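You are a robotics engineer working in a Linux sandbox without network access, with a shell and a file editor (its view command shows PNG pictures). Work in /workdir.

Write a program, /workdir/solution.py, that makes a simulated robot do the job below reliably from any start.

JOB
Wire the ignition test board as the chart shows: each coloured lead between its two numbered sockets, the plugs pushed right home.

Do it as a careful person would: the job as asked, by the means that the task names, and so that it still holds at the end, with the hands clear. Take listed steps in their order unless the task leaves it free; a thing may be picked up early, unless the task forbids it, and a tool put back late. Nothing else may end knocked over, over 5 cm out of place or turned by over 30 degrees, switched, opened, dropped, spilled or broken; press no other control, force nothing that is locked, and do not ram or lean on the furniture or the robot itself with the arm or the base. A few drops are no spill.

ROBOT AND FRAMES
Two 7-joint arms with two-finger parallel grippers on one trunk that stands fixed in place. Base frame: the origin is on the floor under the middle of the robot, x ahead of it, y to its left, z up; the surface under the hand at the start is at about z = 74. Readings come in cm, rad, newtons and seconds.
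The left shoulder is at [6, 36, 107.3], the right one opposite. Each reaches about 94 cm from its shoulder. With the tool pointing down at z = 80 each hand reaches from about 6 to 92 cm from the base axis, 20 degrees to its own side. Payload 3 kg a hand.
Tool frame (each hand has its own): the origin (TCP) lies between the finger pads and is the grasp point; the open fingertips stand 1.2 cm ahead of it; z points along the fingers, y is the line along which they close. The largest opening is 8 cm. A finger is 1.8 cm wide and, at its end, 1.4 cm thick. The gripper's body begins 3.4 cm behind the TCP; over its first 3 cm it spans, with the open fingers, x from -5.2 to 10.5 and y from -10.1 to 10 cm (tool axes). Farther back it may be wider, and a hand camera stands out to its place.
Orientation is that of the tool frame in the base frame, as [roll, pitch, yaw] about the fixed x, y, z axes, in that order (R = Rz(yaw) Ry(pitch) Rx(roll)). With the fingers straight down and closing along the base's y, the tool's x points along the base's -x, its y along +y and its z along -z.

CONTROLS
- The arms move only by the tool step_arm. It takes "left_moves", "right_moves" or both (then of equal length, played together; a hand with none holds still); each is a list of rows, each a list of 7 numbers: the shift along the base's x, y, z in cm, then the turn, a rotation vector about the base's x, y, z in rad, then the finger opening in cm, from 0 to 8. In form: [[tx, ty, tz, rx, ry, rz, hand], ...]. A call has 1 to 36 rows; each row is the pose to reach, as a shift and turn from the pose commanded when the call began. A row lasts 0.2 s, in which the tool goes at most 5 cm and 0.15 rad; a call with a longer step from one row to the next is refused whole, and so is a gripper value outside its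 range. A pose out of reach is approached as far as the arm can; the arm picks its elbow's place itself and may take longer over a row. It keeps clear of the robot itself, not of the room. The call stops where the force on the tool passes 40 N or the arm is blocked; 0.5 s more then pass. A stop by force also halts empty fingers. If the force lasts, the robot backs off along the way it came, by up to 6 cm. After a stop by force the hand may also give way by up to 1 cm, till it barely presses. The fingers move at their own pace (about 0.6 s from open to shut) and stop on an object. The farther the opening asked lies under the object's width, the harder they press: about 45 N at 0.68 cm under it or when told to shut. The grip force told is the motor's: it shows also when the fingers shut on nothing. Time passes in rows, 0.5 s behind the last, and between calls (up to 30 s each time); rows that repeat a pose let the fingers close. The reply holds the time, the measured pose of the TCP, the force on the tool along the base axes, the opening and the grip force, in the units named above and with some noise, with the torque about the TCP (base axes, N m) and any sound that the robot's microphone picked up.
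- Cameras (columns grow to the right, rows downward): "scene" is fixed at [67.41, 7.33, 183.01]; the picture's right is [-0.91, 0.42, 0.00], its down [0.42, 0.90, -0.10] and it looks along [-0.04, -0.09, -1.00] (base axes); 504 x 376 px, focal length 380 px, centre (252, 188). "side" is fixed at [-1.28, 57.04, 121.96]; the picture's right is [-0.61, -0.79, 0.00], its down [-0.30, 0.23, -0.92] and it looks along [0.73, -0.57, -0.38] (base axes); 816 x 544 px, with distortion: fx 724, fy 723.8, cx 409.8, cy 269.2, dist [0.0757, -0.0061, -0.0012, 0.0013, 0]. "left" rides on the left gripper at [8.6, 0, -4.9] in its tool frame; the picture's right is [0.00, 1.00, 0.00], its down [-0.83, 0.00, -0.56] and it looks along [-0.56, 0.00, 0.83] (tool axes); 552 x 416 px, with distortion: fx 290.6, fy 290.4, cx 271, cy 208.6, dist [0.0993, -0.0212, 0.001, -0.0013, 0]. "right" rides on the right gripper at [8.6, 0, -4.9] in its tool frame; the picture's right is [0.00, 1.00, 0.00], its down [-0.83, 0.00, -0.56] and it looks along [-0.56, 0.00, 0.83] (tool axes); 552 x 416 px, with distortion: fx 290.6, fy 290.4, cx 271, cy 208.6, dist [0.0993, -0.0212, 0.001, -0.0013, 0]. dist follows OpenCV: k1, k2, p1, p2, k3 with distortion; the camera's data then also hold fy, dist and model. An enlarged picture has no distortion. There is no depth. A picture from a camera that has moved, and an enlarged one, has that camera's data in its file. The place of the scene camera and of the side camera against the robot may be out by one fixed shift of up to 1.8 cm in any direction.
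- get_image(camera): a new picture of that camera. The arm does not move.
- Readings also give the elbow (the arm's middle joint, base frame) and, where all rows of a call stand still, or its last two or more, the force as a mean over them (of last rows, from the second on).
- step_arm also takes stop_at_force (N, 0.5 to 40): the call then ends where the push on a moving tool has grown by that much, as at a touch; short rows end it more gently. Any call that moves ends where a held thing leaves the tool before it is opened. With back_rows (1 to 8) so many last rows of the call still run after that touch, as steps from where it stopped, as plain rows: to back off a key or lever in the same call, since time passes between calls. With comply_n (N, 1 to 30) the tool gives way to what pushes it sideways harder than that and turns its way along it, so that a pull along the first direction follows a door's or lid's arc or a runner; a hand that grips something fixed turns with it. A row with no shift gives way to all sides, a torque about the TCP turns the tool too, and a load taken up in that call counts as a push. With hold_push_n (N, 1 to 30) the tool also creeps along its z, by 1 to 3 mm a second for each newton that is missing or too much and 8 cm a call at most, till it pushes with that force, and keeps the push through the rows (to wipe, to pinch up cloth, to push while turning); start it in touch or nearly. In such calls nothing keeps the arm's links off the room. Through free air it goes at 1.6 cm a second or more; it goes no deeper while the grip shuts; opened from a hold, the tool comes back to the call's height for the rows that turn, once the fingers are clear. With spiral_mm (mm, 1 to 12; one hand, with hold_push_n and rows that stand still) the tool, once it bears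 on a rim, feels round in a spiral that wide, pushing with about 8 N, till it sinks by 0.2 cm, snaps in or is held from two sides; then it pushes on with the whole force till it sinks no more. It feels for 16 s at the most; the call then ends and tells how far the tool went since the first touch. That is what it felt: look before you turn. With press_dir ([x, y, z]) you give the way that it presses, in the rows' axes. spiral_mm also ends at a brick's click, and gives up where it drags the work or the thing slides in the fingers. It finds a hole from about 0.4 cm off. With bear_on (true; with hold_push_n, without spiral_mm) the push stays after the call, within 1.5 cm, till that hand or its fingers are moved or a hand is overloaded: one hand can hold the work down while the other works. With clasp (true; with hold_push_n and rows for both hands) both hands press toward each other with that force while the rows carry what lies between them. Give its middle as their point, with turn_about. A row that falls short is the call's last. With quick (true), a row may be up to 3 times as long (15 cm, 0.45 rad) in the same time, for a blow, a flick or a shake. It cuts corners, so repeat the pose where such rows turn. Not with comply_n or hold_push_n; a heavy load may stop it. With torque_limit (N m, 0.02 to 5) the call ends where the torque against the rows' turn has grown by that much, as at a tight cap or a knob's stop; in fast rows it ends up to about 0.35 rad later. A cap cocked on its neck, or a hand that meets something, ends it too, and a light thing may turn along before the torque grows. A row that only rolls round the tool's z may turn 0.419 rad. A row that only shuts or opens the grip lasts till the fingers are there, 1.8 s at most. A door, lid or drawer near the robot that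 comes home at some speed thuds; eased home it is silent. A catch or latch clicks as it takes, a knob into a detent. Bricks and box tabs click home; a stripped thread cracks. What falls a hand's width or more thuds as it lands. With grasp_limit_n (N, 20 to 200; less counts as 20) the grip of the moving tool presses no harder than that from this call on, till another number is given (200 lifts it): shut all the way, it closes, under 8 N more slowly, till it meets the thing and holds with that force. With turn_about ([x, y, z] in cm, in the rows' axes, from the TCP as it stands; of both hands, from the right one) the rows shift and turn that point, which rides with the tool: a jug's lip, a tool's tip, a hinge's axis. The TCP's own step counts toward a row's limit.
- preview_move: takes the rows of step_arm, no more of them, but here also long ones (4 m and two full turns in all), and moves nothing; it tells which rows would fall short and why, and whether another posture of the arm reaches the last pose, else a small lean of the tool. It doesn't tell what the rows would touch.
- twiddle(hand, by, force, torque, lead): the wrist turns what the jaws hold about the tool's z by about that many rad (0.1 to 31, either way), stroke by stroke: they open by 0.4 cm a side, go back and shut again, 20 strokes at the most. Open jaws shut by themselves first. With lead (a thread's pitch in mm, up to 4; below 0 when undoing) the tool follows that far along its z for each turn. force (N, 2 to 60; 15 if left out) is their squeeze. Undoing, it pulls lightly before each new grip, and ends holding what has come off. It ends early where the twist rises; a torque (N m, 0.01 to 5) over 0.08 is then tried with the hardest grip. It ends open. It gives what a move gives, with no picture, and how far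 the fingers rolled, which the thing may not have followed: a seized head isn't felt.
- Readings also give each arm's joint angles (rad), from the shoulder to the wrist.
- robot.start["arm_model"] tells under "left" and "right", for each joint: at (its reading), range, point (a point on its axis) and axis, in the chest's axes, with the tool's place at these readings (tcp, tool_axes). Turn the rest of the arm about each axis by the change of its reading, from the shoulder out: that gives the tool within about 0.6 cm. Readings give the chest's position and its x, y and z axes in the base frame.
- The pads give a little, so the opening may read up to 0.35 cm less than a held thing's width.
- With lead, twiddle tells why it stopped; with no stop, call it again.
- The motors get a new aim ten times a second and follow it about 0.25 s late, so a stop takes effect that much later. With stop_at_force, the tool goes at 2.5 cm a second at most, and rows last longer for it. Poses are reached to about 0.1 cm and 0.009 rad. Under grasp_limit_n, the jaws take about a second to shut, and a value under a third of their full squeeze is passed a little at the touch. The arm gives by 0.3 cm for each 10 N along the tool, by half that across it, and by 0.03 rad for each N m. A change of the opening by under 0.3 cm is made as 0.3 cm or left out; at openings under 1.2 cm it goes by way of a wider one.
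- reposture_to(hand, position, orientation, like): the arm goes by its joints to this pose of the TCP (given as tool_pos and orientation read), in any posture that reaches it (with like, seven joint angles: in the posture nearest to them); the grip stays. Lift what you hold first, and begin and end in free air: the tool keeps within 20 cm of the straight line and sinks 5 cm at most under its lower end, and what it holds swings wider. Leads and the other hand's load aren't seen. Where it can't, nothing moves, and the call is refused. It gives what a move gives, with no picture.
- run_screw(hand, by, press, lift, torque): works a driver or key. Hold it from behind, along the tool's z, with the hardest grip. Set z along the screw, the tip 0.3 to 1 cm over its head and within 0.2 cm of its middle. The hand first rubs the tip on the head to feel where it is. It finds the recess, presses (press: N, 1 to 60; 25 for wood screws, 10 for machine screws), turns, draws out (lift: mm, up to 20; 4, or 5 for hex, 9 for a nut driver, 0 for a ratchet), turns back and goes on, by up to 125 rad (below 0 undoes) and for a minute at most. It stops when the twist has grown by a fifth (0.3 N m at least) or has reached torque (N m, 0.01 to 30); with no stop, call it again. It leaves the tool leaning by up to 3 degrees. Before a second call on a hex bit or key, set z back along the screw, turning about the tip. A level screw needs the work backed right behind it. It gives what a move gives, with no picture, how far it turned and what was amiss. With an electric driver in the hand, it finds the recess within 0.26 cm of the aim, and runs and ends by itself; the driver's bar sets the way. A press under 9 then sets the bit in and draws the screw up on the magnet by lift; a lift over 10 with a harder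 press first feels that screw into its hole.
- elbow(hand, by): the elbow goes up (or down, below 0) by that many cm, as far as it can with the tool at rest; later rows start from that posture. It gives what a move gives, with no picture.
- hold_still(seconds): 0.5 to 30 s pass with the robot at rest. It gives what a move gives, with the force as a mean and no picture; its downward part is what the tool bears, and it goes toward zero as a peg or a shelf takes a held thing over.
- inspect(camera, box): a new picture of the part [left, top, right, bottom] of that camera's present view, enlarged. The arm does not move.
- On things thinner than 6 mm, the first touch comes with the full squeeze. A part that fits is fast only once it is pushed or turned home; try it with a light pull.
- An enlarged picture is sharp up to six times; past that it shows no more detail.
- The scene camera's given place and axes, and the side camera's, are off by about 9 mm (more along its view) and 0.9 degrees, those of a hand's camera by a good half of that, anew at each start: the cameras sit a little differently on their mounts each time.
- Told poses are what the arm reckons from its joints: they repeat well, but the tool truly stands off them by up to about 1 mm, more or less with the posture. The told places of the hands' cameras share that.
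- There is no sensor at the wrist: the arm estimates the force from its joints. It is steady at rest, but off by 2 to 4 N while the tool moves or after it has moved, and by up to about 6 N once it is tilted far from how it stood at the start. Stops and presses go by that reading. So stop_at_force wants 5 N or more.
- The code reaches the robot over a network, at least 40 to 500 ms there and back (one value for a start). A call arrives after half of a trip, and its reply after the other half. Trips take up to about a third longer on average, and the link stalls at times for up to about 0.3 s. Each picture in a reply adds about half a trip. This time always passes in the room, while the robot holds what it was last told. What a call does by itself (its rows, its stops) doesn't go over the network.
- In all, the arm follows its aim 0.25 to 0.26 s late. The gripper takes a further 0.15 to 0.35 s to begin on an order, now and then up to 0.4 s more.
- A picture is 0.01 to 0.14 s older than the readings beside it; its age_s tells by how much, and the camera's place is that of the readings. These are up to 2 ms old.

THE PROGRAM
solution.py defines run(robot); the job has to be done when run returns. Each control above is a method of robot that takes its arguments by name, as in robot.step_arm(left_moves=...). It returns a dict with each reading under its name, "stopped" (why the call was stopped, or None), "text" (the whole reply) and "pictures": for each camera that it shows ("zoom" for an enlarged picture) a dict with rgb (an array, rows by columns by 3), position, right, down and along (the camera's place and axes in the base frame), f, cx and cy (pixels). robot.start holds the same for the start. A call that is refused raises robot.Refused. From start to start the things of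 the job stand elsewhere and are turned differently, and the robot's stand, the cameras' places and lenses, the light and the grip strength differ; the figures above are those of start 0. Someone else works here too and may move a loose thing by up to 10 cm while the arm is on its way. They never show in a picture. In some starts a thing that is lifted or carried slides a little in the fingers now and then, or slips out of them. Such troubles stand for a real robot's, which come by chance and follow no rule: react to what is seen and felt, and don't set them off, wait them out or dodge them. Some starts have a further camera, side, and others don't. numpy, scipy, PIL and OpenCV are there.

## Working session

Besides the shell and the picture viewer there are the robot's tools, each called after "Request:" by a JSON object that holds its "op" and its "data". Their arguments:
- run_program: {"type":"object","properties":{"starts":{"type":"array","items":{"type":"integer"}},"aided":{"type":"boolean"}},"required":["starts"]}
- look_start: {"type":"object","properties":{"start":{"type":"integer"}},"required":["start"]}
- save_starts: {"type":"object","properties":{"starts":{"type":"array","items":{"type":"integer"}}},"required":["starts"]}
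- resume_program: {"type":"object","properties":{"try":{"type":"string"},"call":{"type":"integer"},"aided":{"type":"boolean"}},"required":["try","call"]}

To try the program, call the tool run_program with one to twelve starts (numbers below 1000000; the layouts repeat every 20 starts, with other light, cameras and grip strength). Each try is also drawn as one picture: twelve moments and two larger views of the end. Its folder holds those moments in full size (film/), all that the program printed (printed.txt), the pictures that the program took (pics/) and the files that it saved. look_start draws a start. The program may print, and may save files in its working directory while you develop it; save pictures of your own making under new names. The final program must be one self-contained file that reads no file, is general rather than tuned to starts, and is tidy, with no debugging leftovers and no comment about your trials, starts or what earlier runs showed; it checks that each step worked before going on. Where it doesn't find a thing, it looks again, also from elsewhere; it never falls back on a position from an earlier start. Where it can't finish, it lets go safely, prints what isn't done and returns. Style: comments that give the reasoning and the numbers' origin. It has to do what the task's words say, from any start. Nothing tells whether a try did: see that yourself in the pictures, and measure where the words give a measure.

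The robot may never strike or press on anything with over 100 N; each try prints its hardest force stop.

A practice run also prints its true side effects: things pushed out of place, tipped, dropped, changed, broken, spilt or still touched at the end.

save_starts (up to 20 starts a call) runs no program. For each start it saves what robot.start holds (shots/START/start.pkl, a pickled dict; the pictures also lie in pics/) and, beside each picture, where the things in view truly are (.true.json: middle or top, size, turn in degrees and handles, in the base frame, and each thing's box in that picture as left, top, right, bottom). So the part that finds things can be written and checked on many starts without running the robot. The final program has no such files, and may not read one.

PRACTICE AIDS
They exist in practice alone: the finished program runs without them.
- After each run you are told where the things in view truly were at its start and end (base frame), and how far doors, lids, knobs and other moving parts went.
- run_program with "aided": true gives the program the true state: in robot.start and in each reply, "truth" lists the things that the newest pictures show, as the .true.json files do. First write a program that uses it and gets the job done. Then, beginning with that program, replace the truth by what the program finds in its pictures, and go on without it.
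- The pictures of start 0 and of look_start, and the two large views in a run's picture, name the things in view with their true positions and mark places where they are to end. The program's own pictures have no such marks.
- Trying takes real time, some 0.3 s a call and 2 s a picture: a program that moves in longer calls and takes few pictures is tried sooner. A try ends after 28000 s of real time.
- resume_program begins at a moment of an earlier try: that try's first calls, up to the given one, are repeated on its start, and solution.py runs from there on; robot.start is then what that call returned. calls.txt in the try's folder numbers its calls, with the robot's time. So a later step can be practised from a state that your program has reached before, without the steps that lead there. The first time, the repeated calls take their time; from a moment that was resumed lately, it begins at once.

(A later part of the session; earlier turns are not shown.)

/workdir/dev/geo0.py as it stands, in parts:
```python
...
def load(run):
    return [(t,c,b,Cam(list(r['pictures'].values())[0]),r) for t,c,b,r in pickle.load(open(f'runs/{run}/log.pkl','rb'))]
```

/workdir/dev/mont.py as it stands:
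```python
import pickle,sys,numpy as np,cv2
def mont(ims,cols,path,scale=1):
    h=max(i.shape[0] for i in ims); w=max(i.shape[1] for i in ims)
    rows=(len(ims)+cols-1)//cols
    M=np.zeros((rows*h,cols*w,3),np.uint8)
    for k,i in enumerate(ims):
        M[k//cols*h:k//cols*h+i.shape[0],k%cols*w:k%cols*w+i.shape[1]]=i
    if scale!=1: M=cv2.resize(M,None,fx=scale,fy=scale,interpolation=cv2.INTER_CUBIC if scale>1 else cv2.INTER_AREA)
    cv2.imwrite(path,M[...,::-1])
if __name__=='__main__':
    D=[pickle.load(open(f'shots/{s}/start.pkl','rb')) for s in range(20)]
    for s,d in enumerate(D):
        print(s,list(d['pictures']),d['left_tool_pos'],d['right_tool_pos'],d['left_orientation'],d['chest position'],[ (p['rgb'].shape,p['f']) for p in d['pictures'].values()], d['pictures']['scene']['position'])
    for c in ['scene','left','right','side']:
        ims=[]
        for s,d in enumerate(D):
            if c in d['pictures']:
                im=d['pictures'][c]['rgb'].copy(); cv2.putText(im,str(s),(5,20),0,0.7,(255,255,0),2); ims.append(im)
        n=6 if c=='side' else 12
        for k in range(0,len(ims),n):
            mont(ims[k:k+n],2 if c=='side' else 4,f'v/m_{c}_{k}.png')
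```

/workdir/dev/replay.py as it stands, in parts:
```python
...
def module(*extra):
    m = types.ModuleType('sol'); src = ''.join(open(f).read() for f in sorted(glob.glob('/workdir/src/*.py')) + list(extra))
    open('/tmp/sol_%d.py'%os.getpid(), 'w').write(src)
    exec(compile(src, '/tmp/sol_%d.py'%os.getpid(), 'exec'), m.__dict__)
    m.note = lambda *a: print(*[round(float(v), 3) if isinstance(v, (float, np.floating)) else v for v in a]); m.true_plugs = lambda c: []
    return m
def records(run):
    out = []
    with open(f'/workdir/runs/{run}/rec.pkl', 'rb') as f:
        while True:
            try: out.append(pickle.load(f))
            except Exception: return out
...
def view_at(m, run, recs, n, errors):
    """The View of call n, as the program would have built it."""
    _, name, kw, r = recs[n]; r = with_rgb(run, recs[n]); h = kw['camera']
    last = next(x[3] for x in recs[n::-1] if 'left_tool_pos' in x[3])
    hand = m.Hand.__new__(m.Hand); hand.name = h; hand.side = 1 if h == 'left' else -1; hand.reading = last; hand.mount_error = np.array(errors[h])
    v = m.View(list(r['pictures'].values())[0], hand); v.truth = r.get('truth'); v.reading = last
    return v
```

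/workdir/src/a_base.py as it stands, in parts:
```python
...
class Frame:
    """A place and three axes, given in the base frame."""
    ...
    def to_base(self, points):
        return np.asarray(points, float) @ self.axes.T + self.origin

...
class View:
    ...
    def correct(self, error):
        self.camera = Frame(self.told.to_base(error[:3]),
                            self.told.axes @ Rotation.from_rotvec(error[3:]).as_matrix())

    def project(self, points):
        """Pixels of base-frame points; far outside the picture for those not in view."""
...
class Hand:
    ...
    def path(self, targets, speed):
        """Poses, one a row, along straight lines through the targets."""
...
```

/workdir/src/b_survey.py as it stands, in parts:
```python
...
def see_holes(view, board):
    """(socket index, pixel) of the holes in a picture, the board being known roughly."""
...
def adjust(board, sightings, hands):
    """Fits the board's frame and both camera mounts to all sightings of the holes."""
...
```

```bash
cd /workdir && cat src/b_survey.py && cat dev/build.sh dev/hook.py dev/x1.py dev/replay.py dev/m.py
```

```text
# ---------------------------------------------------------------- the board

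# The board's make, measured in pictures. Its frame has the origin in the mouth of
# socket 9, x toward the chart and y to the left.
SOCKETS = {1: (8, 16.2), 2: (8, 12.8), 3: (8, 9.4), 4: (9.8, -1.7), 5: (8, -13.2),
           6: (0, 14.5), 7: (0, 11.1), 8: (0, 3.4), 9: (0, 0), 10: (0, -3.4),
           11: (0, -6.8), 12: (0, -13.2)}
HOLES = np.array([(*xy, 0.0) for xy in SOCKETS.values()])
SOCKET_HEIGHT = 3.9                         # above the bench
PLATE = ((-3.0, -18.4), (17.8, 18.8))       # low and high corner
BLOCK = ((-2.7, -1.7), (1.3, 1.7))          # the cream block round each hole


def rough_board(view, bench_z):
    """The board's frame to about a centimetre, from the pattern of cream blocks."""
    step = 0.4
    xs, ys = np.arange(15, 90, step), np.arange(-55, 55, step)
    plan = view.sample(view.grey(), grid(xs, ys, bench_z + SOCKET_HEIGHT))
    plan = np.nan_to_num(plan, nan=np.nanmedian(plan))
    reach = np.arange(-24, 24, step)
    middle = np.array([4.0, 0.0, 0.0])
    best = (0.0, None)
    for yaw in range(-45, 46, 3):
        local = (grid(reach, reach) @ turn("z", yaw) + middle)[..., :2]
        plate = np.all((local > PLATE[0]) & (local < (12, PLATE[1][1])), axis=-1)
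        beside = local[..., None, :] - HOLES[:, :2]
        cream = np.all((beside > BLOCK[0]) & (beside < BLOCK[1]), axis=-1).any(axis=-1)
        pattern = ((cream - cream[plate].mean()) * plate).astype(np.float32)
        # Normalised by the picture's spread over the plate alone.
        total, mean, square = (cv2.filter2D(image, -1, kernel) for image, kernel in (
            (plan, pattern), (plan, plate / plate.sum()), (plan * plan, plate / plate.sum())))
        match = total / np.sqrt(np.maximum(square - mean * mean, 100)
                                * plate.sum() * np.sum(pattern ** 2))
        i, j = np.unravel_index(match.argmax(), match.shape)
        if match[i, j] > best[0]:
            best = (match[i, j], Frame.placing(middle, (xs[i], ys[j], bench_z + SOCKET_HEIGHT),
                                               turn("z", yaw)))
    note("rough", best[0])
    return best[1] if best[0] > 0.45 else None


def spot_contrast(plan, step, radius):
    """How much darker a full disc is than the whole ring round it, from 0 to 1.

    Strokes of print are too thin to fill the disc, or they cross the ring.
    """
    plan = np.nan_to_num(plan, nan=0.0)
    inside = cv2.dilate(plan, disc(0.45 * radius / step))
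    ring = cv2.erode(plan, disc(2.0 * radius / step, 1.6 * radius / step))
    return np.maximum(ring - inside, 0) / np.maximum(ring, 30)


def hole_middle(view, guess, search):
    """Middle of the socket hole near `guess`, in that level plane, or None."""
    step = 0.025
    reach = np.arange(-search - 0.7, search + 0.7, step)
    points = guess + grid(reach, reach)
    plan = view.sample(view.grey(), points)
    contrast = spot_contrast(cv2.GaussianBlur(plan, (0, 0), 1), step, 0.33)
    away = np.linalg.norm(points - guess, axis=-1)
    contrast[away > search] = 0
    if contrast.max() < 0.15:
        return None
    middle = points[contrast > 0.7 * contrast.max()].mean(axis=0)
    for _ in range(3):
        away = np.linalg.norm(points - middle, axis=-1)
        cream = np.nanmedian(plan[(away > 0.5) & (away < 0.65)])
        inside = np.nanmedian(plan[away < 0.2])
        # Saturating early keeps glints on the metal rim from pulling the middle aside.
        dark = np.nan_to_num(np.clip(2 * (cream - plan) / (cream - inside) - 0.4, 0, 1))
        dark *= away < 0.5
        if not dark.any():
            return None
        middle = np.average(points.reshape(-1, 3), axis=0, weights=dark.ravel())
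    return middle


def see_holes(view, board):
    """(socket index, pixel) of the holes in a picture, the board being known roughly."""
    step, search = 0.06, 2.5
    xs, ys = np.arange(-4, 14, step), np.arange(-18, 21, step)
    plan = view.sample(view.grey(), board.to_base(grid(xs, ys)))
    contrast = cv2.dilate(spot_contrast(plan, step, 0.33), disc(0.4 / step))
    # One shift has to explain all the holes, so that none is taken for its neighbour.
    n = int(search / step)
    cells = np.round((HOLES[:, :2] - (xs[0], ys[0])) / step).astype(int)
    votes = sum(contrast[i - n:i + n + 1, j - n:j + n + 1] for i, j in cells)
    votes = cv2.GaussianBlur(votes, (0, 0), 0.2 / step)
    shift = (np.array(np.unravel_index(votes.argmax(), votes.shape)) - n) * step
    middles = [hole_middle(view, board.to_base(hole + (*shift, 0)), 0.7) for hole in HOLES]
    return [(index, view.project(middle)) for index, middle in enumerate(middles)
            if middle is not None]


def adjust(board, sightings, hands):
    """Fits the board's frame and both camera mounts to all sightings of the holes."""
    def unpack(x):
        for hand, error in zip(hands, x[4:].reshape(-1, 6)):
            hand.mount_error = error.copy()
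        return Frame(x[:3], turn("z", x[3]))

    def misses(x):
        holes = unpack(x).to_base(HOLES)
        parts = []
        for view, seen in sightings:
            view.correct(view.hand.mount_error)
            indices, pixels = zip(*seen)
            parts.append((view.project(holes[list(indices)]) - pixels).ravel())
        # The task gives the mounts' error as about 0.5 cm and 0.5 degrees.
        prior = x[4:] / np.tile([0.5] * 3 + [0.009] * 3, len(hands))
        return np.concatenate(parts + [0.3 * prior])

    first = np.concatenate([board.origin, [heading(board.axes[:, 0])]]
                           + [hand.mount_error for hand in hands])
    fit = least_squares(misses, first, loss="soft_l1", f_scale=0.5, x_scale="jac")
    return unpack(fit.x), np.sqrt(np.mean(np.minimum(fit.fun ** 2, 4)))


# Tool place over the board (x, y toward the hand's own side, z), yaw and lean of the
# pictures that calibrate a camera. Only wide turns about two axes tell the mount's
# offset from the board's place.
CALIBRATION_POSES = [((4, 0, 20), 0, -28), ((3, 7, 13), 0, 10), ((5, -3, 14), 55, 0),
                     ((5, 4, 16), -60, -10), ((6, 12, 14), -105, 0)]


def survey_board(hands):
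    """Finds the board, and calibrates both hand cameras on its holes."""
    bench_z = 74.0  # as the task states; the fit below refines it
    board = None
    for y, lean in ((0, -10), (15, -20), (-15, -20), (0, 5)):
        hands[0].move(Frame((36, y, 108), tool_axes(0, lean)), opening=8)
        board = rough_board(hands[0].look(), bench_z)
        if board is not None:
            break
    if board is None:
        raise Trouble("the board is not to be seen")

    sightings = []
    for nudge in (0, 3):
        for hand in hands:
            for (x, y, z), yaw, lean in CALIBRATION_POSES:
                pose = Frame(board.to_base((x, (y + nudge) * hand.side, z + nudge)),
                             tool_axes(yaw * hand.side, lean))
                hand.move(pose, pose)
                view = hand.look()
                seen = see_holes(view, board)
                note("holes", len(seen))
                if len(seen) >= 3:
                    sightings.append((view, seen))
                if len(sightings) == 1:
                    board, _ = adjust(board, sightings, hands)
            hand.move(hand.home())
        counts = [sum(view.hand is hand for view, _ in sightings) for hand in hands]
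        if min(counts) >= 4:
            board, error = adjust(board, sightings, hands)
            note("board", board.origin, heading(board.axes[:, 0]), error,
                 [hand.mount_error for hand in hands])
            if error < 1.0:
                return board
    raise Trouble("the board's sockets could not be made out")

#!/bin/sh
# usage: build.sh [extra files]  -> solution.py with the development hook
cd /workdir && cat src/*.py "$@" dev/hook.py > solution.py && python3 -m py_compile solution.py

# ---- development only: records every reply, sends prints to a file
import sys as _sys, pickle as _pickle, time as _time, traceback as _tb, os as _os
np.set_printoptions(precision=3, suppress=True, linewidth=170)
class _Rec:
    def __init__(s, robot):
        s._r = robot; s.start = robot.start; s.Refused = robot.Refused; s.n = 0; s.f = open('rec.pkl', 'wb'); s.t = 0; s.truth = robot.start.get('truth')
        s.put('start', {}, robot.start)
    def put(s, name, kw, r):
        r = dict(r)
        if 'pictures' in r: r['pictures'] = {c: {k: v for k, v in p.items() if k != 'rgb'} for c, p in r['pictures'].items()}
        _pickle.dump((s.n, name, kw, r), s.f); s.f.flush()
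    def __getattr__(s, name):
        def f(**kw):
            r = getattr(s._r, name)(**kw); s.n += 1; s.put(name, kw, r); s.t = r.get('t', s.t)
            if r.get('pictures'): s.truth = r.get('truth')
            return r
        return f
REC = None
def note(*a):
    print(f'[{REC.n} {REC.t:.0f}s]' if REC else '', *[round(float(v), 3) if isinstance(v, (float, np.floating)) else v for v in a])
def true_plugs(colour):
    return [(t['centre'], t['tilt']) for t in (REC.truth or []) if t['name'] == colour + ' plug'] if REC else []
_run = run
def run(robot):
    global REC
    out = _sys.stdout; _sys.stdout = open('my.txt', 'w', buffering=1); REC = _Rec(robot); t0 = _time.process_time()
    try: _run(REC)
    except Exception:
        _tb.print_exc(file=_sys.stdout); print('CRASH', _tb.format_exc()[-300:], file=out)
    print('cpu', round(_time.process_time() - t0, 1)); _sys.stdout = out

def run(robot):
    hands = [Hand(robot, "left", 1), Hand(robot, "right", -1)]
    hands[0].other, hands[1].other = hands[1], hands[0]
    for hand in hands:
        hand.move(hand.pose.shifted((-5, 0, 0)), hand.home())
    board = survey_board(hands)
    import pickle; pickle.dump((board.origin, board.axes, {h.name: h.mount_error for h in hands}), open('cal.pkl', 'wb'))
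    h = hands[1]
    h.move(Frame(board.to_base((6, 0, 17)), tool_axes(0, 30))); v = h.look(); note('chart')
    h.zoom(board.to_base((27, 0, 14)), 24); h.zoom(board.to_base((27, 0, 14)), 8)
    h.move(h.home())
    for h in hands:
        for (x, y, z), yaw in (((9, 38, 21), 0), ((12, 27, 17), 0)):
            h.move(Frame(board.to_base((x, y * h.side, z)), tool_axes(yaw, -15))); h.look(); note('scan')
        h.move(h.home())
"""Offline access to a recorded run."""
import pickle, glob, cv2, numpy as np, types, os
np.set_printoptions(precision=3, suppress=True, linewidth=170)
def module(*extra):
    m = types.ModuleType('sol'); src = ''.join(open(f).read() for f in sorted(glob.glob('/workdir/src/*.py')) + list(extra))
    open('/tmp/sol_%d.py'%os.getpid(), 'w').write(src)
    exec(compile(src, '/tmp/sol_%d.py'%os.getpid(), 'exec'), m.__dict__)
    m.note = lambda *a: print(*[round(float(v), 3) if isinstance(v, (float, np.floating)) else v for v in a]); m.true_plugs = lambda c: []
    return m
def records(run):
    out = []
    with open(f'/workdir/runs/{run}/rec.pkl', 'rb') as f:
        while True:
            try: out.append(pickle.load(f))
            except Exception: return out
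def with_rgb(run, rec):
    n, name, kw, r = rec; r = dict(r)
    if r.get('pictures'):
        r['pictures'] = {c: dict(p, rgb=cv2.imread(f'/workdir/runs/{run}/pics/{n:03d}_{c}.png')[..., ::-1].copy()) for c, p in r['pictures'].items()}
    return r
class End(BaseException): pass
class Replay:
    class Refused(Exception): pass
    def __init__(s, run):
        s.run = run; s.recs = records(run); s.start = with_rgb(run, s.recs[0]); s.n = 0; s.truth = None
    def __getattr__(s, name):
        def f(**kw):
            s.n += 1
            if s.n >= len(s.recs) or s.recs[s.n][1] != name: raise End(f'{s.n} {name}')
            r = with_rgb(s.run, s.recs[s.n])
            if r.get('pictures'): s.truth = r.get('truth')
            return r
        return f
def view_at(m, run, recs, n, errors):
    """The View of call n, as the program would have built it."""
    _, name, kw, r = recs[n]; r = with_rgb(run, recs[n]); h = kw['camera']
    last = next(x[3] for x in recs[n::-1] if 'left_tool_pos' in x[3])
    hand = m.Hand.__new__(m.Hand); hand.name = h; hand.side = 1 if h == 'left' else -1; hand.reading = last; hand.mount_error = np.array(errors[h])
    v = m.View(list(r['pictures'].values())[0], hand); v.truth = r.get('truth'); v.reading = last
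    return v
import sys,cv2,numpy as np
sys.path.insert(0,'dev')
from mont import mont
# usage: m.py out cols width files...
ims=[]; W=int(sys.argv[3])
for f in sys.argv[4:]:
    im=cv2.imread(f)[...,::-1].copy(); s=W/im.shape[1]; im=cv2.resize(im,None,fx=s,fy=s,interpolation=cv2.INTER_AREA if s<1 else cv2.INTER_CUBIC); cv2.putText(im,f.split('/')[-1][:-4],(3,12),0,0.45,(255,255,0),1); ims.append(im)
mont(ims,int(sys.argv[2]),sys.argv[1])
```

```bash
cd /workdir && ls runs/010_start205/pics | tr '\n' ' ' && cat runs/010_start205/my.txt && python3 dev/m.py v/a.png 3 552 $(ls runs/010_start205/pics/*right.png | sed -n 2,7p)
```

```text
000_left.json 000_left.png 000_right.json 000_right.png 000_scene.json 000_scene.png 000_side.json 000_side.png 005_left.json 005_left.png 008_left.json 008_left.png 010_left.json 010_left.png 013_left.json 013_left.png 015_left.json 015_left.png 018_left.json 018_left.png 022_right.json 022_right.png 024_right.json 024_right.png 026_right.json 026_right.png 029_right.json 029_right.png 032_right.json 032_right.png 036_right.json 036_right.png 037_zoom.json 037_zoom.png 038_zoom.json 038_zoom.png 042_left.json 042_left.png 044_left.json 044_left.png 047_right.json 047_right.png 050_right.json 050_right.png [4 9s] rough 0.732
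[6 13s] holes 12
[8 16s] holes 9
[10 19s] holes 11
[12 24s] holes 10
[14 26s] holes 8
[17 34s] holes 4
[19 36s] holes 3
[21 39s] holes 4
[23 43s] holes 4
[25 46s] holes 4
[26 50s] board [41.517  7.817 77.978] 0.022 0.782 [array([ 0.6  , -0.564, -0.477,  0.002, -0.001,  0.019]), array([ 0.29 ,  1.567,  0.838,  0.05 , -0.042, -0.001])]
[28 54s] chart
[33 59s] scan
[35 61s] scan
[38 64s] scan
[40 65s] scan
cpu 7.1
```

View /workdir/v/a.png

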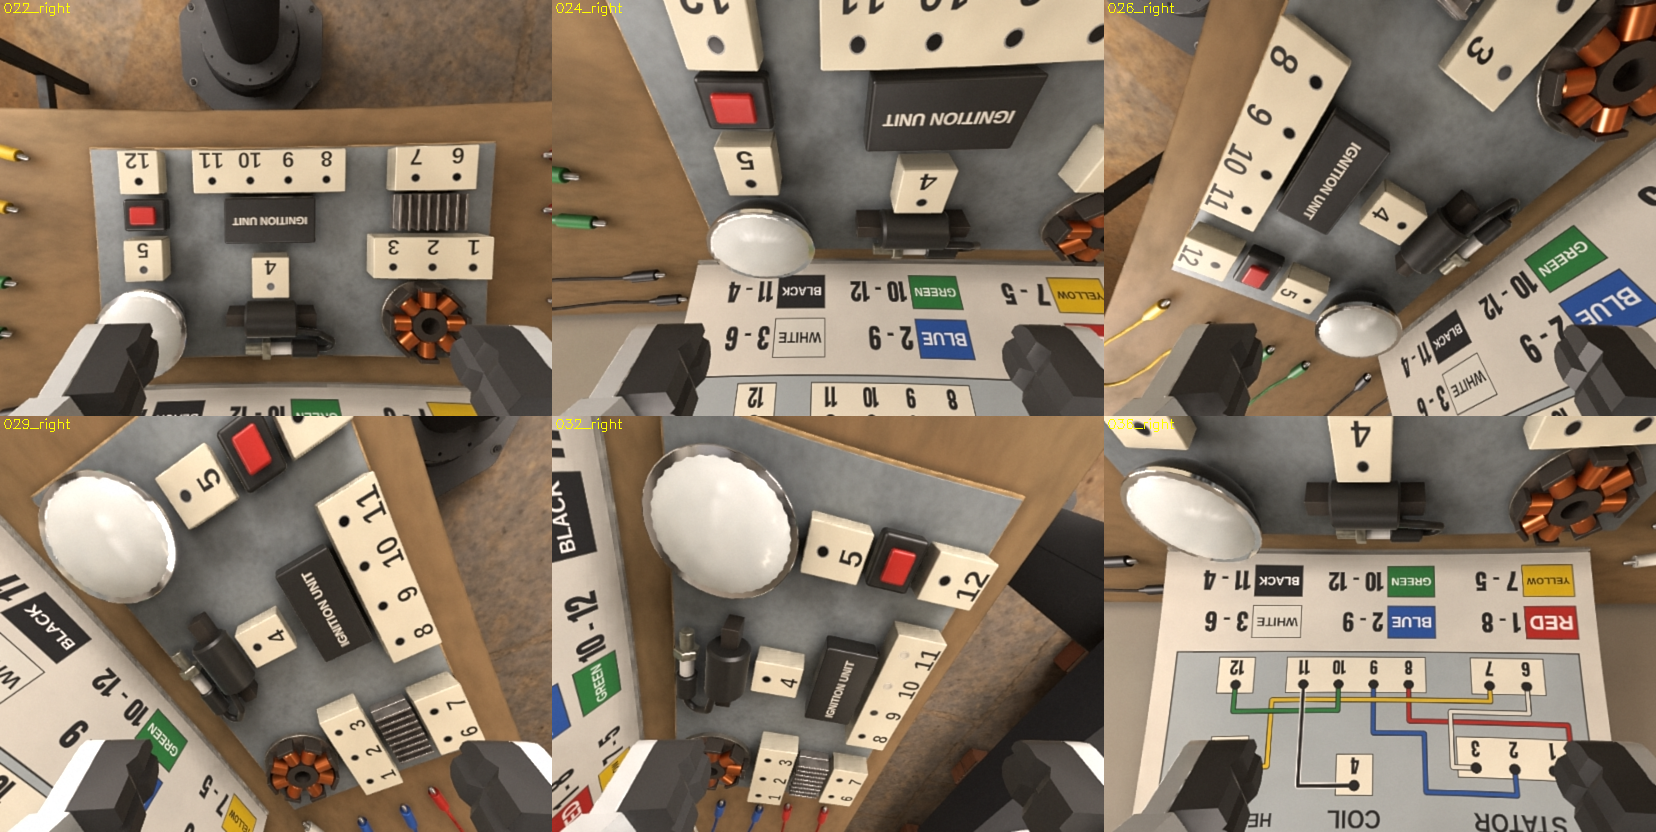

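```bash
cd /workdir && cat > dev/t5.py <<'EOF'
import sys; sys.path.insert(0,'dev')
from replay import *
from mont import mont
m=module()
run='010_start205'; recs=records(run)
o,ax,err=pickle.load(open(f'runs/{run}/cal.pkl','rb'))
board=m.Frame(o,ax)
print([(r[0],r[1]) for r in recs if r[1] in('get_image','inspect')])
ims=[]
for n in [r[0] for r in recs if r[1]=='get_image' and r[2]['camera']=='right'][:5]:
    v=view_at(m,run,recs,n,{'left':np.zeros(6),'right':np.zeros(6)})
    im=v.rgb.astype(np.uint8).copy()
    for p in v.project(board.to_base(m.HOLES)): cv2.circle(im,tuple(int(a) for a in p),3,(255,0,0),1)
    for i,p in m.see_holes(v,board): cv2.circle(im,tuple(int(a) for a in p),6,(0,255,0),1)
    ims.append(im)
mont(ims,3,'v/a.png')
EOF
python3 dev/t5.py
```

```text
[(4, 'get_image'), (6, 'get_image'), (8, 'get_image'), (10, 'get_image'), (12, 'get_image'), (14, 'get_image'), (17, 'get_image'), (19, 'get_image'), (21, 'get_image'), (23, 'get_image'), (25, 'get_image'), (28, 'get_image'), (29, 'inspect'), (30, 'inspect'), (33, 'get_image'), (35, 'get_image'), (38, 'get_image'), (40, 'get_image')][ WARN:0@0.813] global loadsave.cpp:275 findDecoder imread_('/workdir/runs/010_start205/pics/017_right.png'): can't open/read file: check file path/integrity
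Traceback (most recent call last):
  File "/workdir/dev/t5.py", line 11, in <module>
    v=view_at(m,run,recs,n,{'left':np.zeros(6),'right':np.zeros(6)})
  File "/workdir/dev/replay.py", line 36, in view_at
    _, name, kw, r = recs[n]; r = with_rgb(run, recs[n]); h = kw['camera']
                                  ~~~~~~~~^^^^^^^^^^^^^^
  File "/workdir/dev/replay.py", line 19, in with_rgb
    r['pictures'] = {c: dict(p, rgb=cv2.imread(f'/workdir/runs/{run}/pics/{n:03d}_{c}.png')[..., ::-1].copy()) for c, p in r['pictures'].items()}
                                    ~~~~~~~~~~~~~~~~~~~~~~~~~~~~~~~~~~~~~~~~~~~~~~~~~~~~~~~^^^^^^^^^^^
TypeError: 'NoneType' object is not subscriptable
```

```bash
cd /workdir && head -30 runs/010_start205/calls.txt | cut -c1-150
```

```text
1 2.3 s step_arm
2 5.4 s step_arm
3 8.6 s step_arm
4 8.7 s get_image
5 13.3 s step_arm
6 13.4 s get_image
7 16.4 s step_arm
8 16.5 s get_image
9 19.3 s step_arm
10 19.4 s get_image
11 23.5 s step_arm
12 23.6 s get_image
13 26.1 s step_arm
14 26.2 s get_image
15 30.0 s step_arm
16 33.8 s step_arm
17 33.8 s get_image
18 36.0 s step_arm
19 36.1 s get_image
20 38.8 s step_arm
21 38.8 s get_image
22 43.0 s step_arm
23 43.1 s get_image
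24 46.2 s step_arm
25 46.3 s get_image
26 50.1 s step_arm
27 53.7 s step_arm
28 53.8 s get_image
29 54.0 s inspect
30 54.1 s inspect
```

```bash
cd /workdir && python3 - <<'EOF'
s=open('dev/replay.py').read()
s=s.replace('''def with_rgb(run, rec):
    n, name, kw, r = rec; r = dict(r)
    if r.get('pictures'):
        r['pictures'] = {c: dict(p, rgb=cv2.imread(f'/workdir/runs/{run}/pics/{n:03d}_{c}.png')[..., ::-1].copy()) for c, p in r['pictures'].items()}
    return r''','''import functools
@functools.lru_cache(None)
def files(run):
    """call number -> number in the picture files' names"""
    nums = sorted({int(os.path.basename(f).split('_')[0]) for f in glob.glob(f'/workdir/runs/{run}/pics/*.png')})
    calls = [r[0] for r in records(run) if r[3].get('pictures')]
    if len(nums) > len(calls): nums = nums[len(nums) - len(calls):] if calls[0] else nums[:1] + nums[len(nums) - len(calls) + 1:]
    return dict(zip(calls, nums))
def pic_file(run, n):
    return glob.glob(f'/workdir/runs/{run}/pics/{files(run)[n]:03d}_*.png')[0]
def with_rgb(run, rec):
    n, name, kw, r = rec; r = dict(r)
    if r.get('pictures'):
        k = files(run)[n]
        r['pictures'] = {c: dict(p, rgb=cv2.imread(f'/workdir/runs/{run}/pics/{k:03d}_{c}.png')[..., ::-1].copy()) for c, p in r['pictures'].items()}
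    return r''')
open('dev/replay.py','w').write(s)
EOF
python3 dev/t5.py
```

```text
[(4, 'get_image'), (6, 'get_image'), (8, 'get_image'), (10, 'get_image'), (12, 'get_image'), (14, 'get_image'), (17, 'get_image'), (19, 'get_image'), (21, 'get_image'), (23, 'get_image'), (25, 'get_image'), (28, 'get_image'), (29, 'inspect'), (30, 'inspect'), (33, 'get_image'), (35, 'get_image'), (38, 'get_image'), (40, 'get_image')]
```

View /workdir/v/a.png

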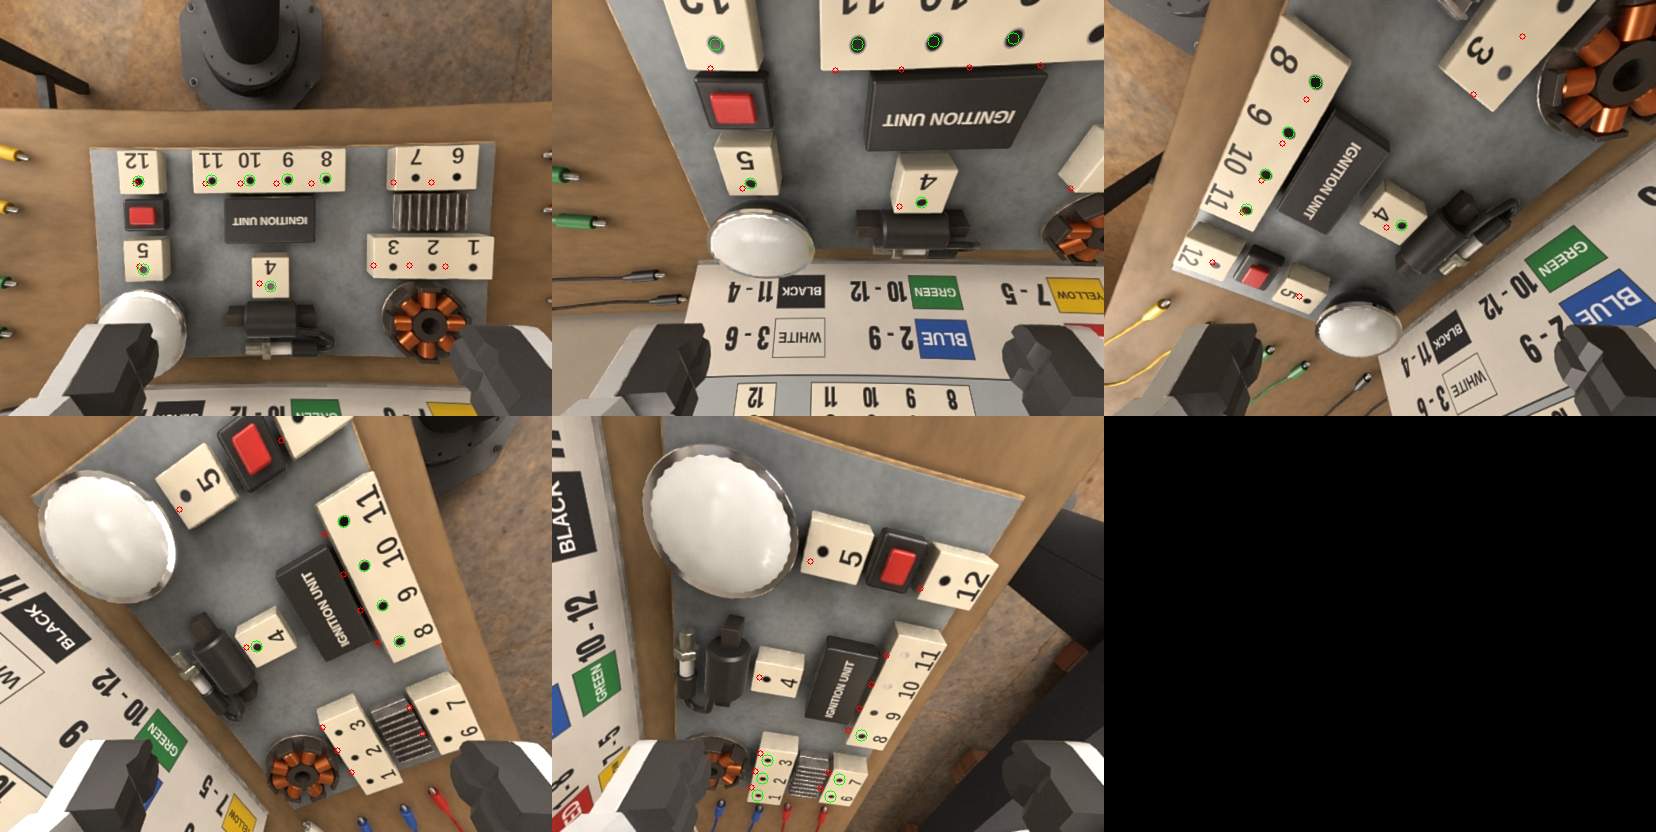

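```bash
cd /workdir && cat > dev/t5.py <<'EOF'
import sys; sys.path.insert(0,'dev')
from replay import *
from mont import mont
m=module()
for run in sys.argv[1:]:
    recs=records(run)
    o,ax,err=pickle.load(open(f'runs/{run}/cal.pkl','rb'))
    board=m.Frame(o,ax)
    ns=[r[0] for r in recs if r[1]=='get_image'][1:11]
    views=[view_at(m,run,recs,n,{'left':np.zeros(6),'right':np.zeros(6)}) for n in ns]
    hands=[views[0].hand,views[-1].hand]
    for v in views: v.hand=hands[0] if v.hand.name=='left' else hands[1]
    for it in range(3):
        s=[]
        for v in views:
            v.correct(v.hand.mount_error); seen=m.see_holes(v,board)
            if len(seen)>=3: s.append((v,seen))
        board,e=m.adjust(board,s,hands)
        print(run,[len(x) for _,x in s],board.origin,round(e,3),hands[0].mount_error,hands[1].mount_error)
EOF
python3 dev/t5.py 010_start205 010_start207 010_start215 010_start200
```

```text
010_start205 [12, 9, 11, 10, 8, 7, 6, 5, 5, 6] [41.53   7.81  77.923] 0.169 [ 0.6   -0.63  -0.43   0.    -0.001  0.017] [-0.863  0.302  1.888  0.004 -0.006  0.005]
010_start205 [12, 9, 10, 10, 8, 12, 6, 8, 10, 10] [41.534  7.814 77.928] 0.219 [ 0.596 -0.626 -0.434  0.    -0.001  0.017] [-0.838  0.299  1.892  0.003 -0.007  0.005]
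010_start205 [12, 9, 10, 10, 8, 12, 6, 8, 10, 10] [41.534  7.814 77.928] 0.219 [ 0.596 -0.626 -0.434  0.    -0.001  0.017] [-0.838  0.298  1.892  0.003 -0.007  0.005]
010_start207 [12, 9, 11, 10, 10, 12, 9, 8, 11, 9] [31.751  5.238 78.041] 0.421 [-0.678  0.339  0.616 -0.005 -0.002  0.001] [-0.25   0.266 -0.621 -0.011 -0.     0.003]
010_start207 [12, 9, 11, 10, 10, 11, 9, 8, 10, 12] [31.751  5.239 78.039] 0.417 [-0.678  0.336  0.617 -0.005 -0.002  0.001] [-0.257  0.255 -0.622 -0.011 -0.     0.004]
010_start207 [12, 9, 11, 10, 10, 11, 9, 8, 10, 12] [31.751  5.239 78.039] 0.417 [-0.678  0.336  0.617 -0.005 -0.002  0.001] [-0.257  0.255 -0.622 -0.011 -0.     0.004]
010_start215 [12, 9, 11, 10, 10, 11, 8, 8, 8, 12] [ 35.514 -14.815  78.075] 0.402 [ 0.094 -0.053 -0.272 -0.002 -0.    -0.015] [-0.215  0.152  1.067  0.001  0.002 -0.011]
010_start215 [12, 9, 11, 10, 10, 12, 8, 9, 10, 12] [ 35.515 -14.815  78.073] 0.416 [ 0.095 -0.054 -0.269 -0.002 -0.    -0.015] [-0.237  0.141  1.07   0.001  0.003 -0.011]
010_start215 [12, 9, 11, 10, 10, 12, 8, 9, 10, 12] [ 35.515 -14.815  78.073] 0.416 [ 0.095 -0.054 -0.269 -0.002 -0.    -0.015] [-0.237  0.141  1.07   0.001  0.003 -0.011]
010_start200 [12, 9, 11, 10, 9, 12, 8, 9, 11, 12] [55.504 -4.731 78.008] 0.314 [-0.029 -0.017  0.591  0.013  0.001  0.018] [ 0.72   0.19   0.212  0.001 -0.002  0.003]
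010_start200 [12, 9, 11, 10, 10, 12, 8, 9, 10, 12] [55.505 -4.731 78.004] 0.315 [-0.03  -0.025  0.594  0.012  0.001  0.018] [ 0.716  0.186  0.214  0.001 -0.002  0.003]
010_start200 [12, 9, 11, 10, 10, 12, 8, 9, 10, 12] [55.505 -4.731 78.004] 0.315 [-0.029 -0.025  0.594  0.012  0.001  0.018] [ 0.716  0.186  0.214  0.001 -0.002  0.003]
```

```bash
cd /workdir && cat > dev/t6.py <<'EOF'
import sys; sys.path.insert(0,'dev')
from replay import *
from mont import mont
ims=[]
for run in sorted(os.listdir('runs')):
    if not run.startswith('010'): continue
    recs=records(run); ns=[r[0] for r in recs if r[1]=='get_image']
    for n in (ns[-4],ns[-2]):
        im=cv2.imread(pic_file(run,n))[...,::-1]; im=cv2.resize(im,None,fx=0.6,fy=0.6,interpolation=cv2.INTER_AREA); cv2.putText(im,run[-3:],(3,12),0,0.45,(255,255,0),1); ims.append(im)
mont(ims,6,'v/a.png')
EOF
python3 dev/t6.py
```

```text
(no output)
```

View /workdir/v/a.png

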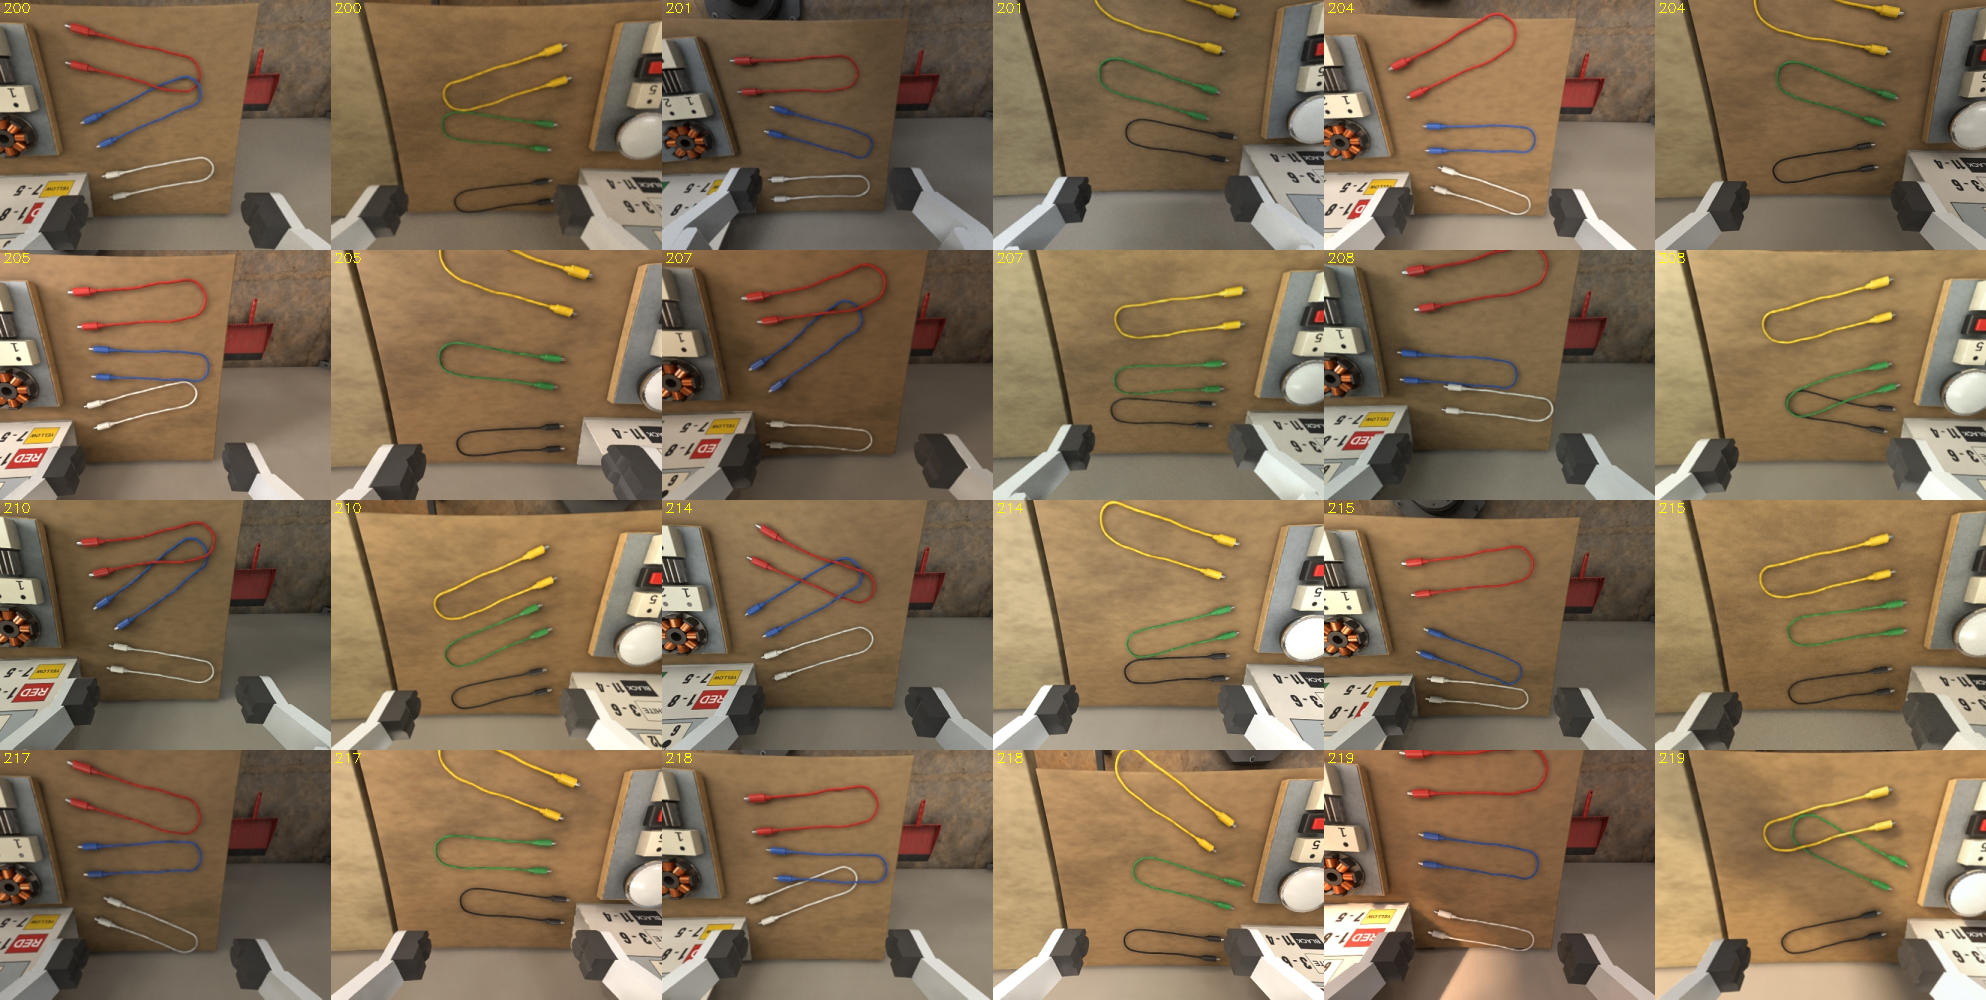

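```bash
cd /workdir && ls runs/009_start2 runs/009_start2/pics | tr '\n' ' '; echo; cat dev/lg.py; ls runs/009_start82/pics | tr '\n' ' '; cat dev/kin.py
```

```text
runs/009_start2: calls.txt film film.png log.pkl my.txt pics printed.txt solution.py  runs/009_start2/pics: 000_left.json 000_left.png 000_right.json 000_right.png 000_scene.json 000_scene.png 000_side.json 000_side.png 004_left.json 004_left.png 006_left.json 006_left.png 013_zoom.json 013_zoom.png 016_zoom.json 016_zoom.png 018_zoom.json 018_zoom.png 021_side.json 021_side.png 023_right.json 023_right.png 029_left.json 029_left.png 030_side.json 030_side.png 035_zoom.json 035_zoom.png 037_zoom.json 037_zoom.png 038_zoom.json 038_zoom.png 043_left.json 043_left.png 045_side.json 045_side.png 049_left.json 049_left.png 054_left.json 054_left.png 059_left.json 059_left.png 064_left.json 064_left.png 067_left.json 067_left.png 072_left.json 072_left.png 073_side.json 073_side.png 
import sys; sys.path.insert(0,'dev')
from geo0 import *
from mont import mont
# usage: lg.py out cols width run:idx,idx ...
ims=[]; W=int(sys.argv[3])
for a in sys.argv[4:]:
    run,idx=a.split(':'); L=load(run)
    for i in (range(len(L)) if idx=='all' else map(int,idx.split(','))):
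        im=L[i][3].rgb.copy(); im=cv2.resize(im,(W,W*3//4),interpolation=cv2.INTER_AREA); cv2.putText(im,f'{run} {i} {L[i][0]} {L[i][1]}',(3,12),0,0.45,(0,255,255),1); ims.append(im)
mont(ims,int(sys.argv[2]),sys.argv[1])
000_left.json 000_left.png 000_right.json 000_right.png 000_scene.json 000_scene.png 000_side.json 000_side.png 004_right.json 004_right.png 006_right.json 006_right.png 013_zoom.json 013_zoom.png 016_zoom.json 016_zoom.png 018_zoom.json 018_zoom.png 022_side.json 022_side.png 023_left.json 023_left.png 029_right.json 029_right.png 030_side.json 030_side.png 035_zoom.json 035_zoom.png 037_zoom.json 037_zoom.png 038_zoom.json 038_zoom.png 040_side.json 040_side.png import numpy as np,pickle
from scipy.spatial.transform import Rotation as Rot
S=pickle.load(open('/workdir/shots/0/start.pkl','rb'))
class Arm:
    def __init__(s,h,st=S):
        m=st['arm_model'][h]; s.at=np.array(m['at']); s.rng=np.array(m['range']); s.p=np.array(m['point'])+st['chest position']; s.a=np.array(m['axis']); s.a/=np.linalg.norm(s.a,axis=1)[:,None]
        s.tcp=np.array(m['tcp'])+st['chest position']; s.R=np.array(m['tool_axes']).T
    def fk(s,q):
        R=np.eye(3); t=np.zeros(3); P=[];A=[]
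        for i in range(7):
            p=R@s.p[i]+t; a=R@s.a[i]; P.append(p); A.append(a)
            r=Rot.from_rotvec(a*(q[i]-s.at[i])).as_matrix(); R=r@R; t=r@(t-p)+p
        return R@s.tcp+t,R@s.R,np.array(P),np.array(A)
    def ik(s,p,R,q,like=None,it=100):
        q=np.array(q,float)
        for k in range(it):
            t,r,P,A=s.fk(q); e=np.r_[(p-t)/30,Rot.from_matrix(R@r.T).as_rotvec()]
            J=np.r_[np.cross(A,t-P).T/30,A.T]; Ji=J.T@np.linalg.inv(J@J.T+1e-4*np.eye(6)); dq=Ji@e
            if like is not None: dq+=(np.eye(7)-Ji@J)@(like-q)*.3
            dq*=min(1,.3/np.abs(dq).max()); q=np.clip(q+dq,s.rng[:,0],s.rng[:,1])
            if np.abs(dq).max()<1e-4: break
        return q,np.linalg.norm(e)
```

```bash
cd /workdir && python3 dev/m.py v/a.png 3 600 runs/009_start2/pics/0{06_left,23_right,35_zoom,37_zoom,38_zoom}.png runs/009_start82/pics/037_zoom.png && sed -n '/^def run/,$p' runs/009_start2/solution.py | head -90
```

```text
def run(robot):
    import sys; sys.stdout=open('my.txt','w',buffering=1)
    try: run2(robot)
    except Exception as e:
        import traceback; traceback.print_exc(file=sys.stdout)
    X.me.pic('side'); X.me.save()
def run2(robot):
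    x=X.me=X(robot); var=int(os.getcwd().split('start')[-1])//20
    _go=x.go
    def go(*a,**k):
        r=_go(*a,show=False,**k)
        if 'out of reach' in r['text'] or r['stopped']: print('  !!',a[0],np.round(a[1],1) if len(a)>1 else '',[l[:200] for l in r['text'].split('\n') if 'reach' in l],(r['stopped'] or '')[:100])
        if 'out of reach' in r['text'] and not k.get('stop_at_force'): raise RuntimeError('reach')
        return r
    x.go=go
    name,c,yw,sock=[('red',[42.8,18.7],3,0),('red',[42.8,18.7],3,0),('red',[48,19.1],4,7),('blue',[54.2,20.5],-10,1),('yellow',[46.4,-37.3],-19,4),('green',[51.2,-31.7],-9,11),('red',[42.8,18.7],3,0),('blue',[59.3,19.6],-10,8)][var]
    sg=1 if c[1]>0 else -1; A,B=('left','right')[::sg]
    c=np.r_[c,74.6]; yaw=-90*sg+yw; R=ori(yaw,0); a=-R[:,0]
    def T(r): 
        p=x.pose(A)[0]; L=sorted(tr(r,name+' plug'),key=lambda t:np.linalg.norm(t[0]-p)); return L
    V=np.array([47,-7.6+sg*25,94.]); d=np.array([0,-sg,0.]); RB=ori(-90*sg,-90); assert RB[:,2]@d<-.99
    go2(x,{'left':([40,30,103],ori(0,0),8),'right':([40,-35,103],ori(0,0),8)})
    g=c-0.2*a
    go2(x,{A:([*g[:2],86],R,3),B:(V+d*18,RB,2.5)})
    x.pic(A,tag='hover')
    x.go(A,[*g[:2],77],R,v=2); x.pic(A,tag='low')
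    x.go(A,[*g[:2],75.3],R)
    x.go(A,g=0,hold=1); print(x.last[A+'_width'])
    p,R1=x.pose(A); tip=R1.T@(c+2.25*a-p); print('tip',tip)
    x.go(A,p+[0,0,6],v=2)
    RA=ori(-90*sg,0)
    x.go(A,V-RA@tip,RA,v=2.5); x.go(A,V-RA@tip,RA)
    L=T(x.zoom(A,V-d*2,70,'pre')); print('pre',L,V-2.25*d)
    x.go(B,V+d*8+[-8,0,-3],rz(-35*sg)@RB); x.zoom(B,V-d*1.5,60,'pre')
    x.go(B,V+d*5,RB); L=T(x.zoom(B,V-d*1.5,60,'pre')); print(L)
    V=np.array(L[0][0])+2.25*d
    x.go(B,V+d*.45,RB,v=1); x.go(B,V+d*.45,RB); x.pic('side'); x.pic(B,tag='vice')
    x.go(B,g=0,hold=1); print('B',x.last[B+'_width'],x.last[B+'_contact_force'],x.last[A+'_contact_force'])
    x.go(A,g=2.2,hold=1)
    if var<6:
        beta=-15
        RA=ori(-90*sg,90+beta)
    else:
        beta=15
        x.go(A,V-d*5+[0,0,6],ori(-90*sg,30),g=3.5)
        x.go(A,V-d*6+[0,0,5],ori(-90*sg,45)@rz(-90*sg)); x.go(A,V-d*6+[0,0,5],ori(90*sg,-45))
        x.pic(A,tag='re'); x.pic('side')
        x.go(A,V-d*3.2,ori(90*sg,-60))
        RA=ori(90*sg,-90+beta)
    ax=np.array([np.sin(np.radians(beta)),0,np.cos(np.radians(beta))]); tip=ax*2.7+[0,0,.25]
    x.go(A,V-RA@tip,RA); x.go(A,V-RA@tip,RA); print('q',x.last[A+'_joint angles'],x.last[B+'_joint angles'],x.last[A+'_elbow'],x.last[B+'_elbow'])
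    print('caged',T(x.pic(A,tag='caged')),V-2.25*d); x.pic('side')
    x.go(A,g=0,hold=1); print('A',x.last[A+'_width'])
    x.go(B,g=2.5,hold=1)
    x.go(B,V+d*4,RB); print('post',T(x.zoom(B,V-d*1.5,60,'post')))
    x.go(B,V+d*6+[-8,0,-3],rz(-35*sg)@RB); x.zoom(B,V-d*1.5,60,'post')
    x.zoom(A,V-d*1.5,70,'post')
    x.go(B,[40,-7.6-sg*25,103],ori(0,0))
    err=10 if var==3 else 0
    R2=ori(-60*sg if var<6 else 30*sg,beta+err); S=np.r_[S2[sock],77.9]
    x.go(A,S+[0,0,10]-R2@tip,R2,v=2.5)
    x.go(A,S+[0,0,2]-R2@tip,R2,v=2.5); print('hover',T(x.pic(A,tag='sock')),S+[0,0,4.25]); x.pic('side')
    def rep(r,t):
        p,R1=x.pose(A); print(t,'tip',np.round(p+R1@tip-S,2),r[A+'_contact_force'],'snap' in r['text'],T(x.pic(A))[:1],S[:2])
    def pull():
        p,R1=x.pose(A)
        for k in range(1,9):
            r=x.go(A,p+[0,0,.25*k],R1,hold=1); print('  pull',round(r[A+'_tool_pos'][2]-p[2],2),r[A+'_contact_force'][2],'heard' in r['text'],end='')
        print(); rep(r,'pulled')
    offs=[[(.35,0),(.25,0),(.15,0),(0,0)],[(0,.4),(0,.3),(0,.2),(0,.1)],[(.25,.2)],[(0,0)],[(-.45,0)],[(0,.6)],[(.2,.2),(-.2,-.2),(.15,-.15),(0,0)],[(0,0)]][var]
    for off in offs:
        o=np.r_[off,0]
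        x.go(A,S+o+[0,0,.5]-R2@tip,R2,v=1.5); x.go(A,S+o+[0,0,.3]-R2@tip,R2,v=1.5); t0=x.last['t']
        if var in(2,4,5,7):
            r=x.go(A,n=5,hold_push_n=20,spiral_mm=5,press_dir=[0,0,-1]); say(r); print(r['t']-t0)
        else: r=x.go(A,S+o+[0,0,-1.6]-R2@tip,R2,n=8,stop_at_force=20)
        rep(r,off)
        if 'snap' in r['text'] and var in (0,1,6,3): pull()
    if var in (0,1,6,3):
        x.go(A,S+[0,0,.3]-R2@tip,R2,v=1.5); r=x.go(A,S+[0,0,-1.6]-R2@tip,R2,n=8,stop_at_force=20); rep(r,'final')
    x.go(A,g=1.8,hold=1); p,R1=x.pose(A); x.go(A,p+[0,0,14],R1,v=2); 
    x.go(A,[42,-7.6+sg*15,100],ori(0,-20),g=8); print('end',T(x.pic(A,tag='end')))
    x.save()
```

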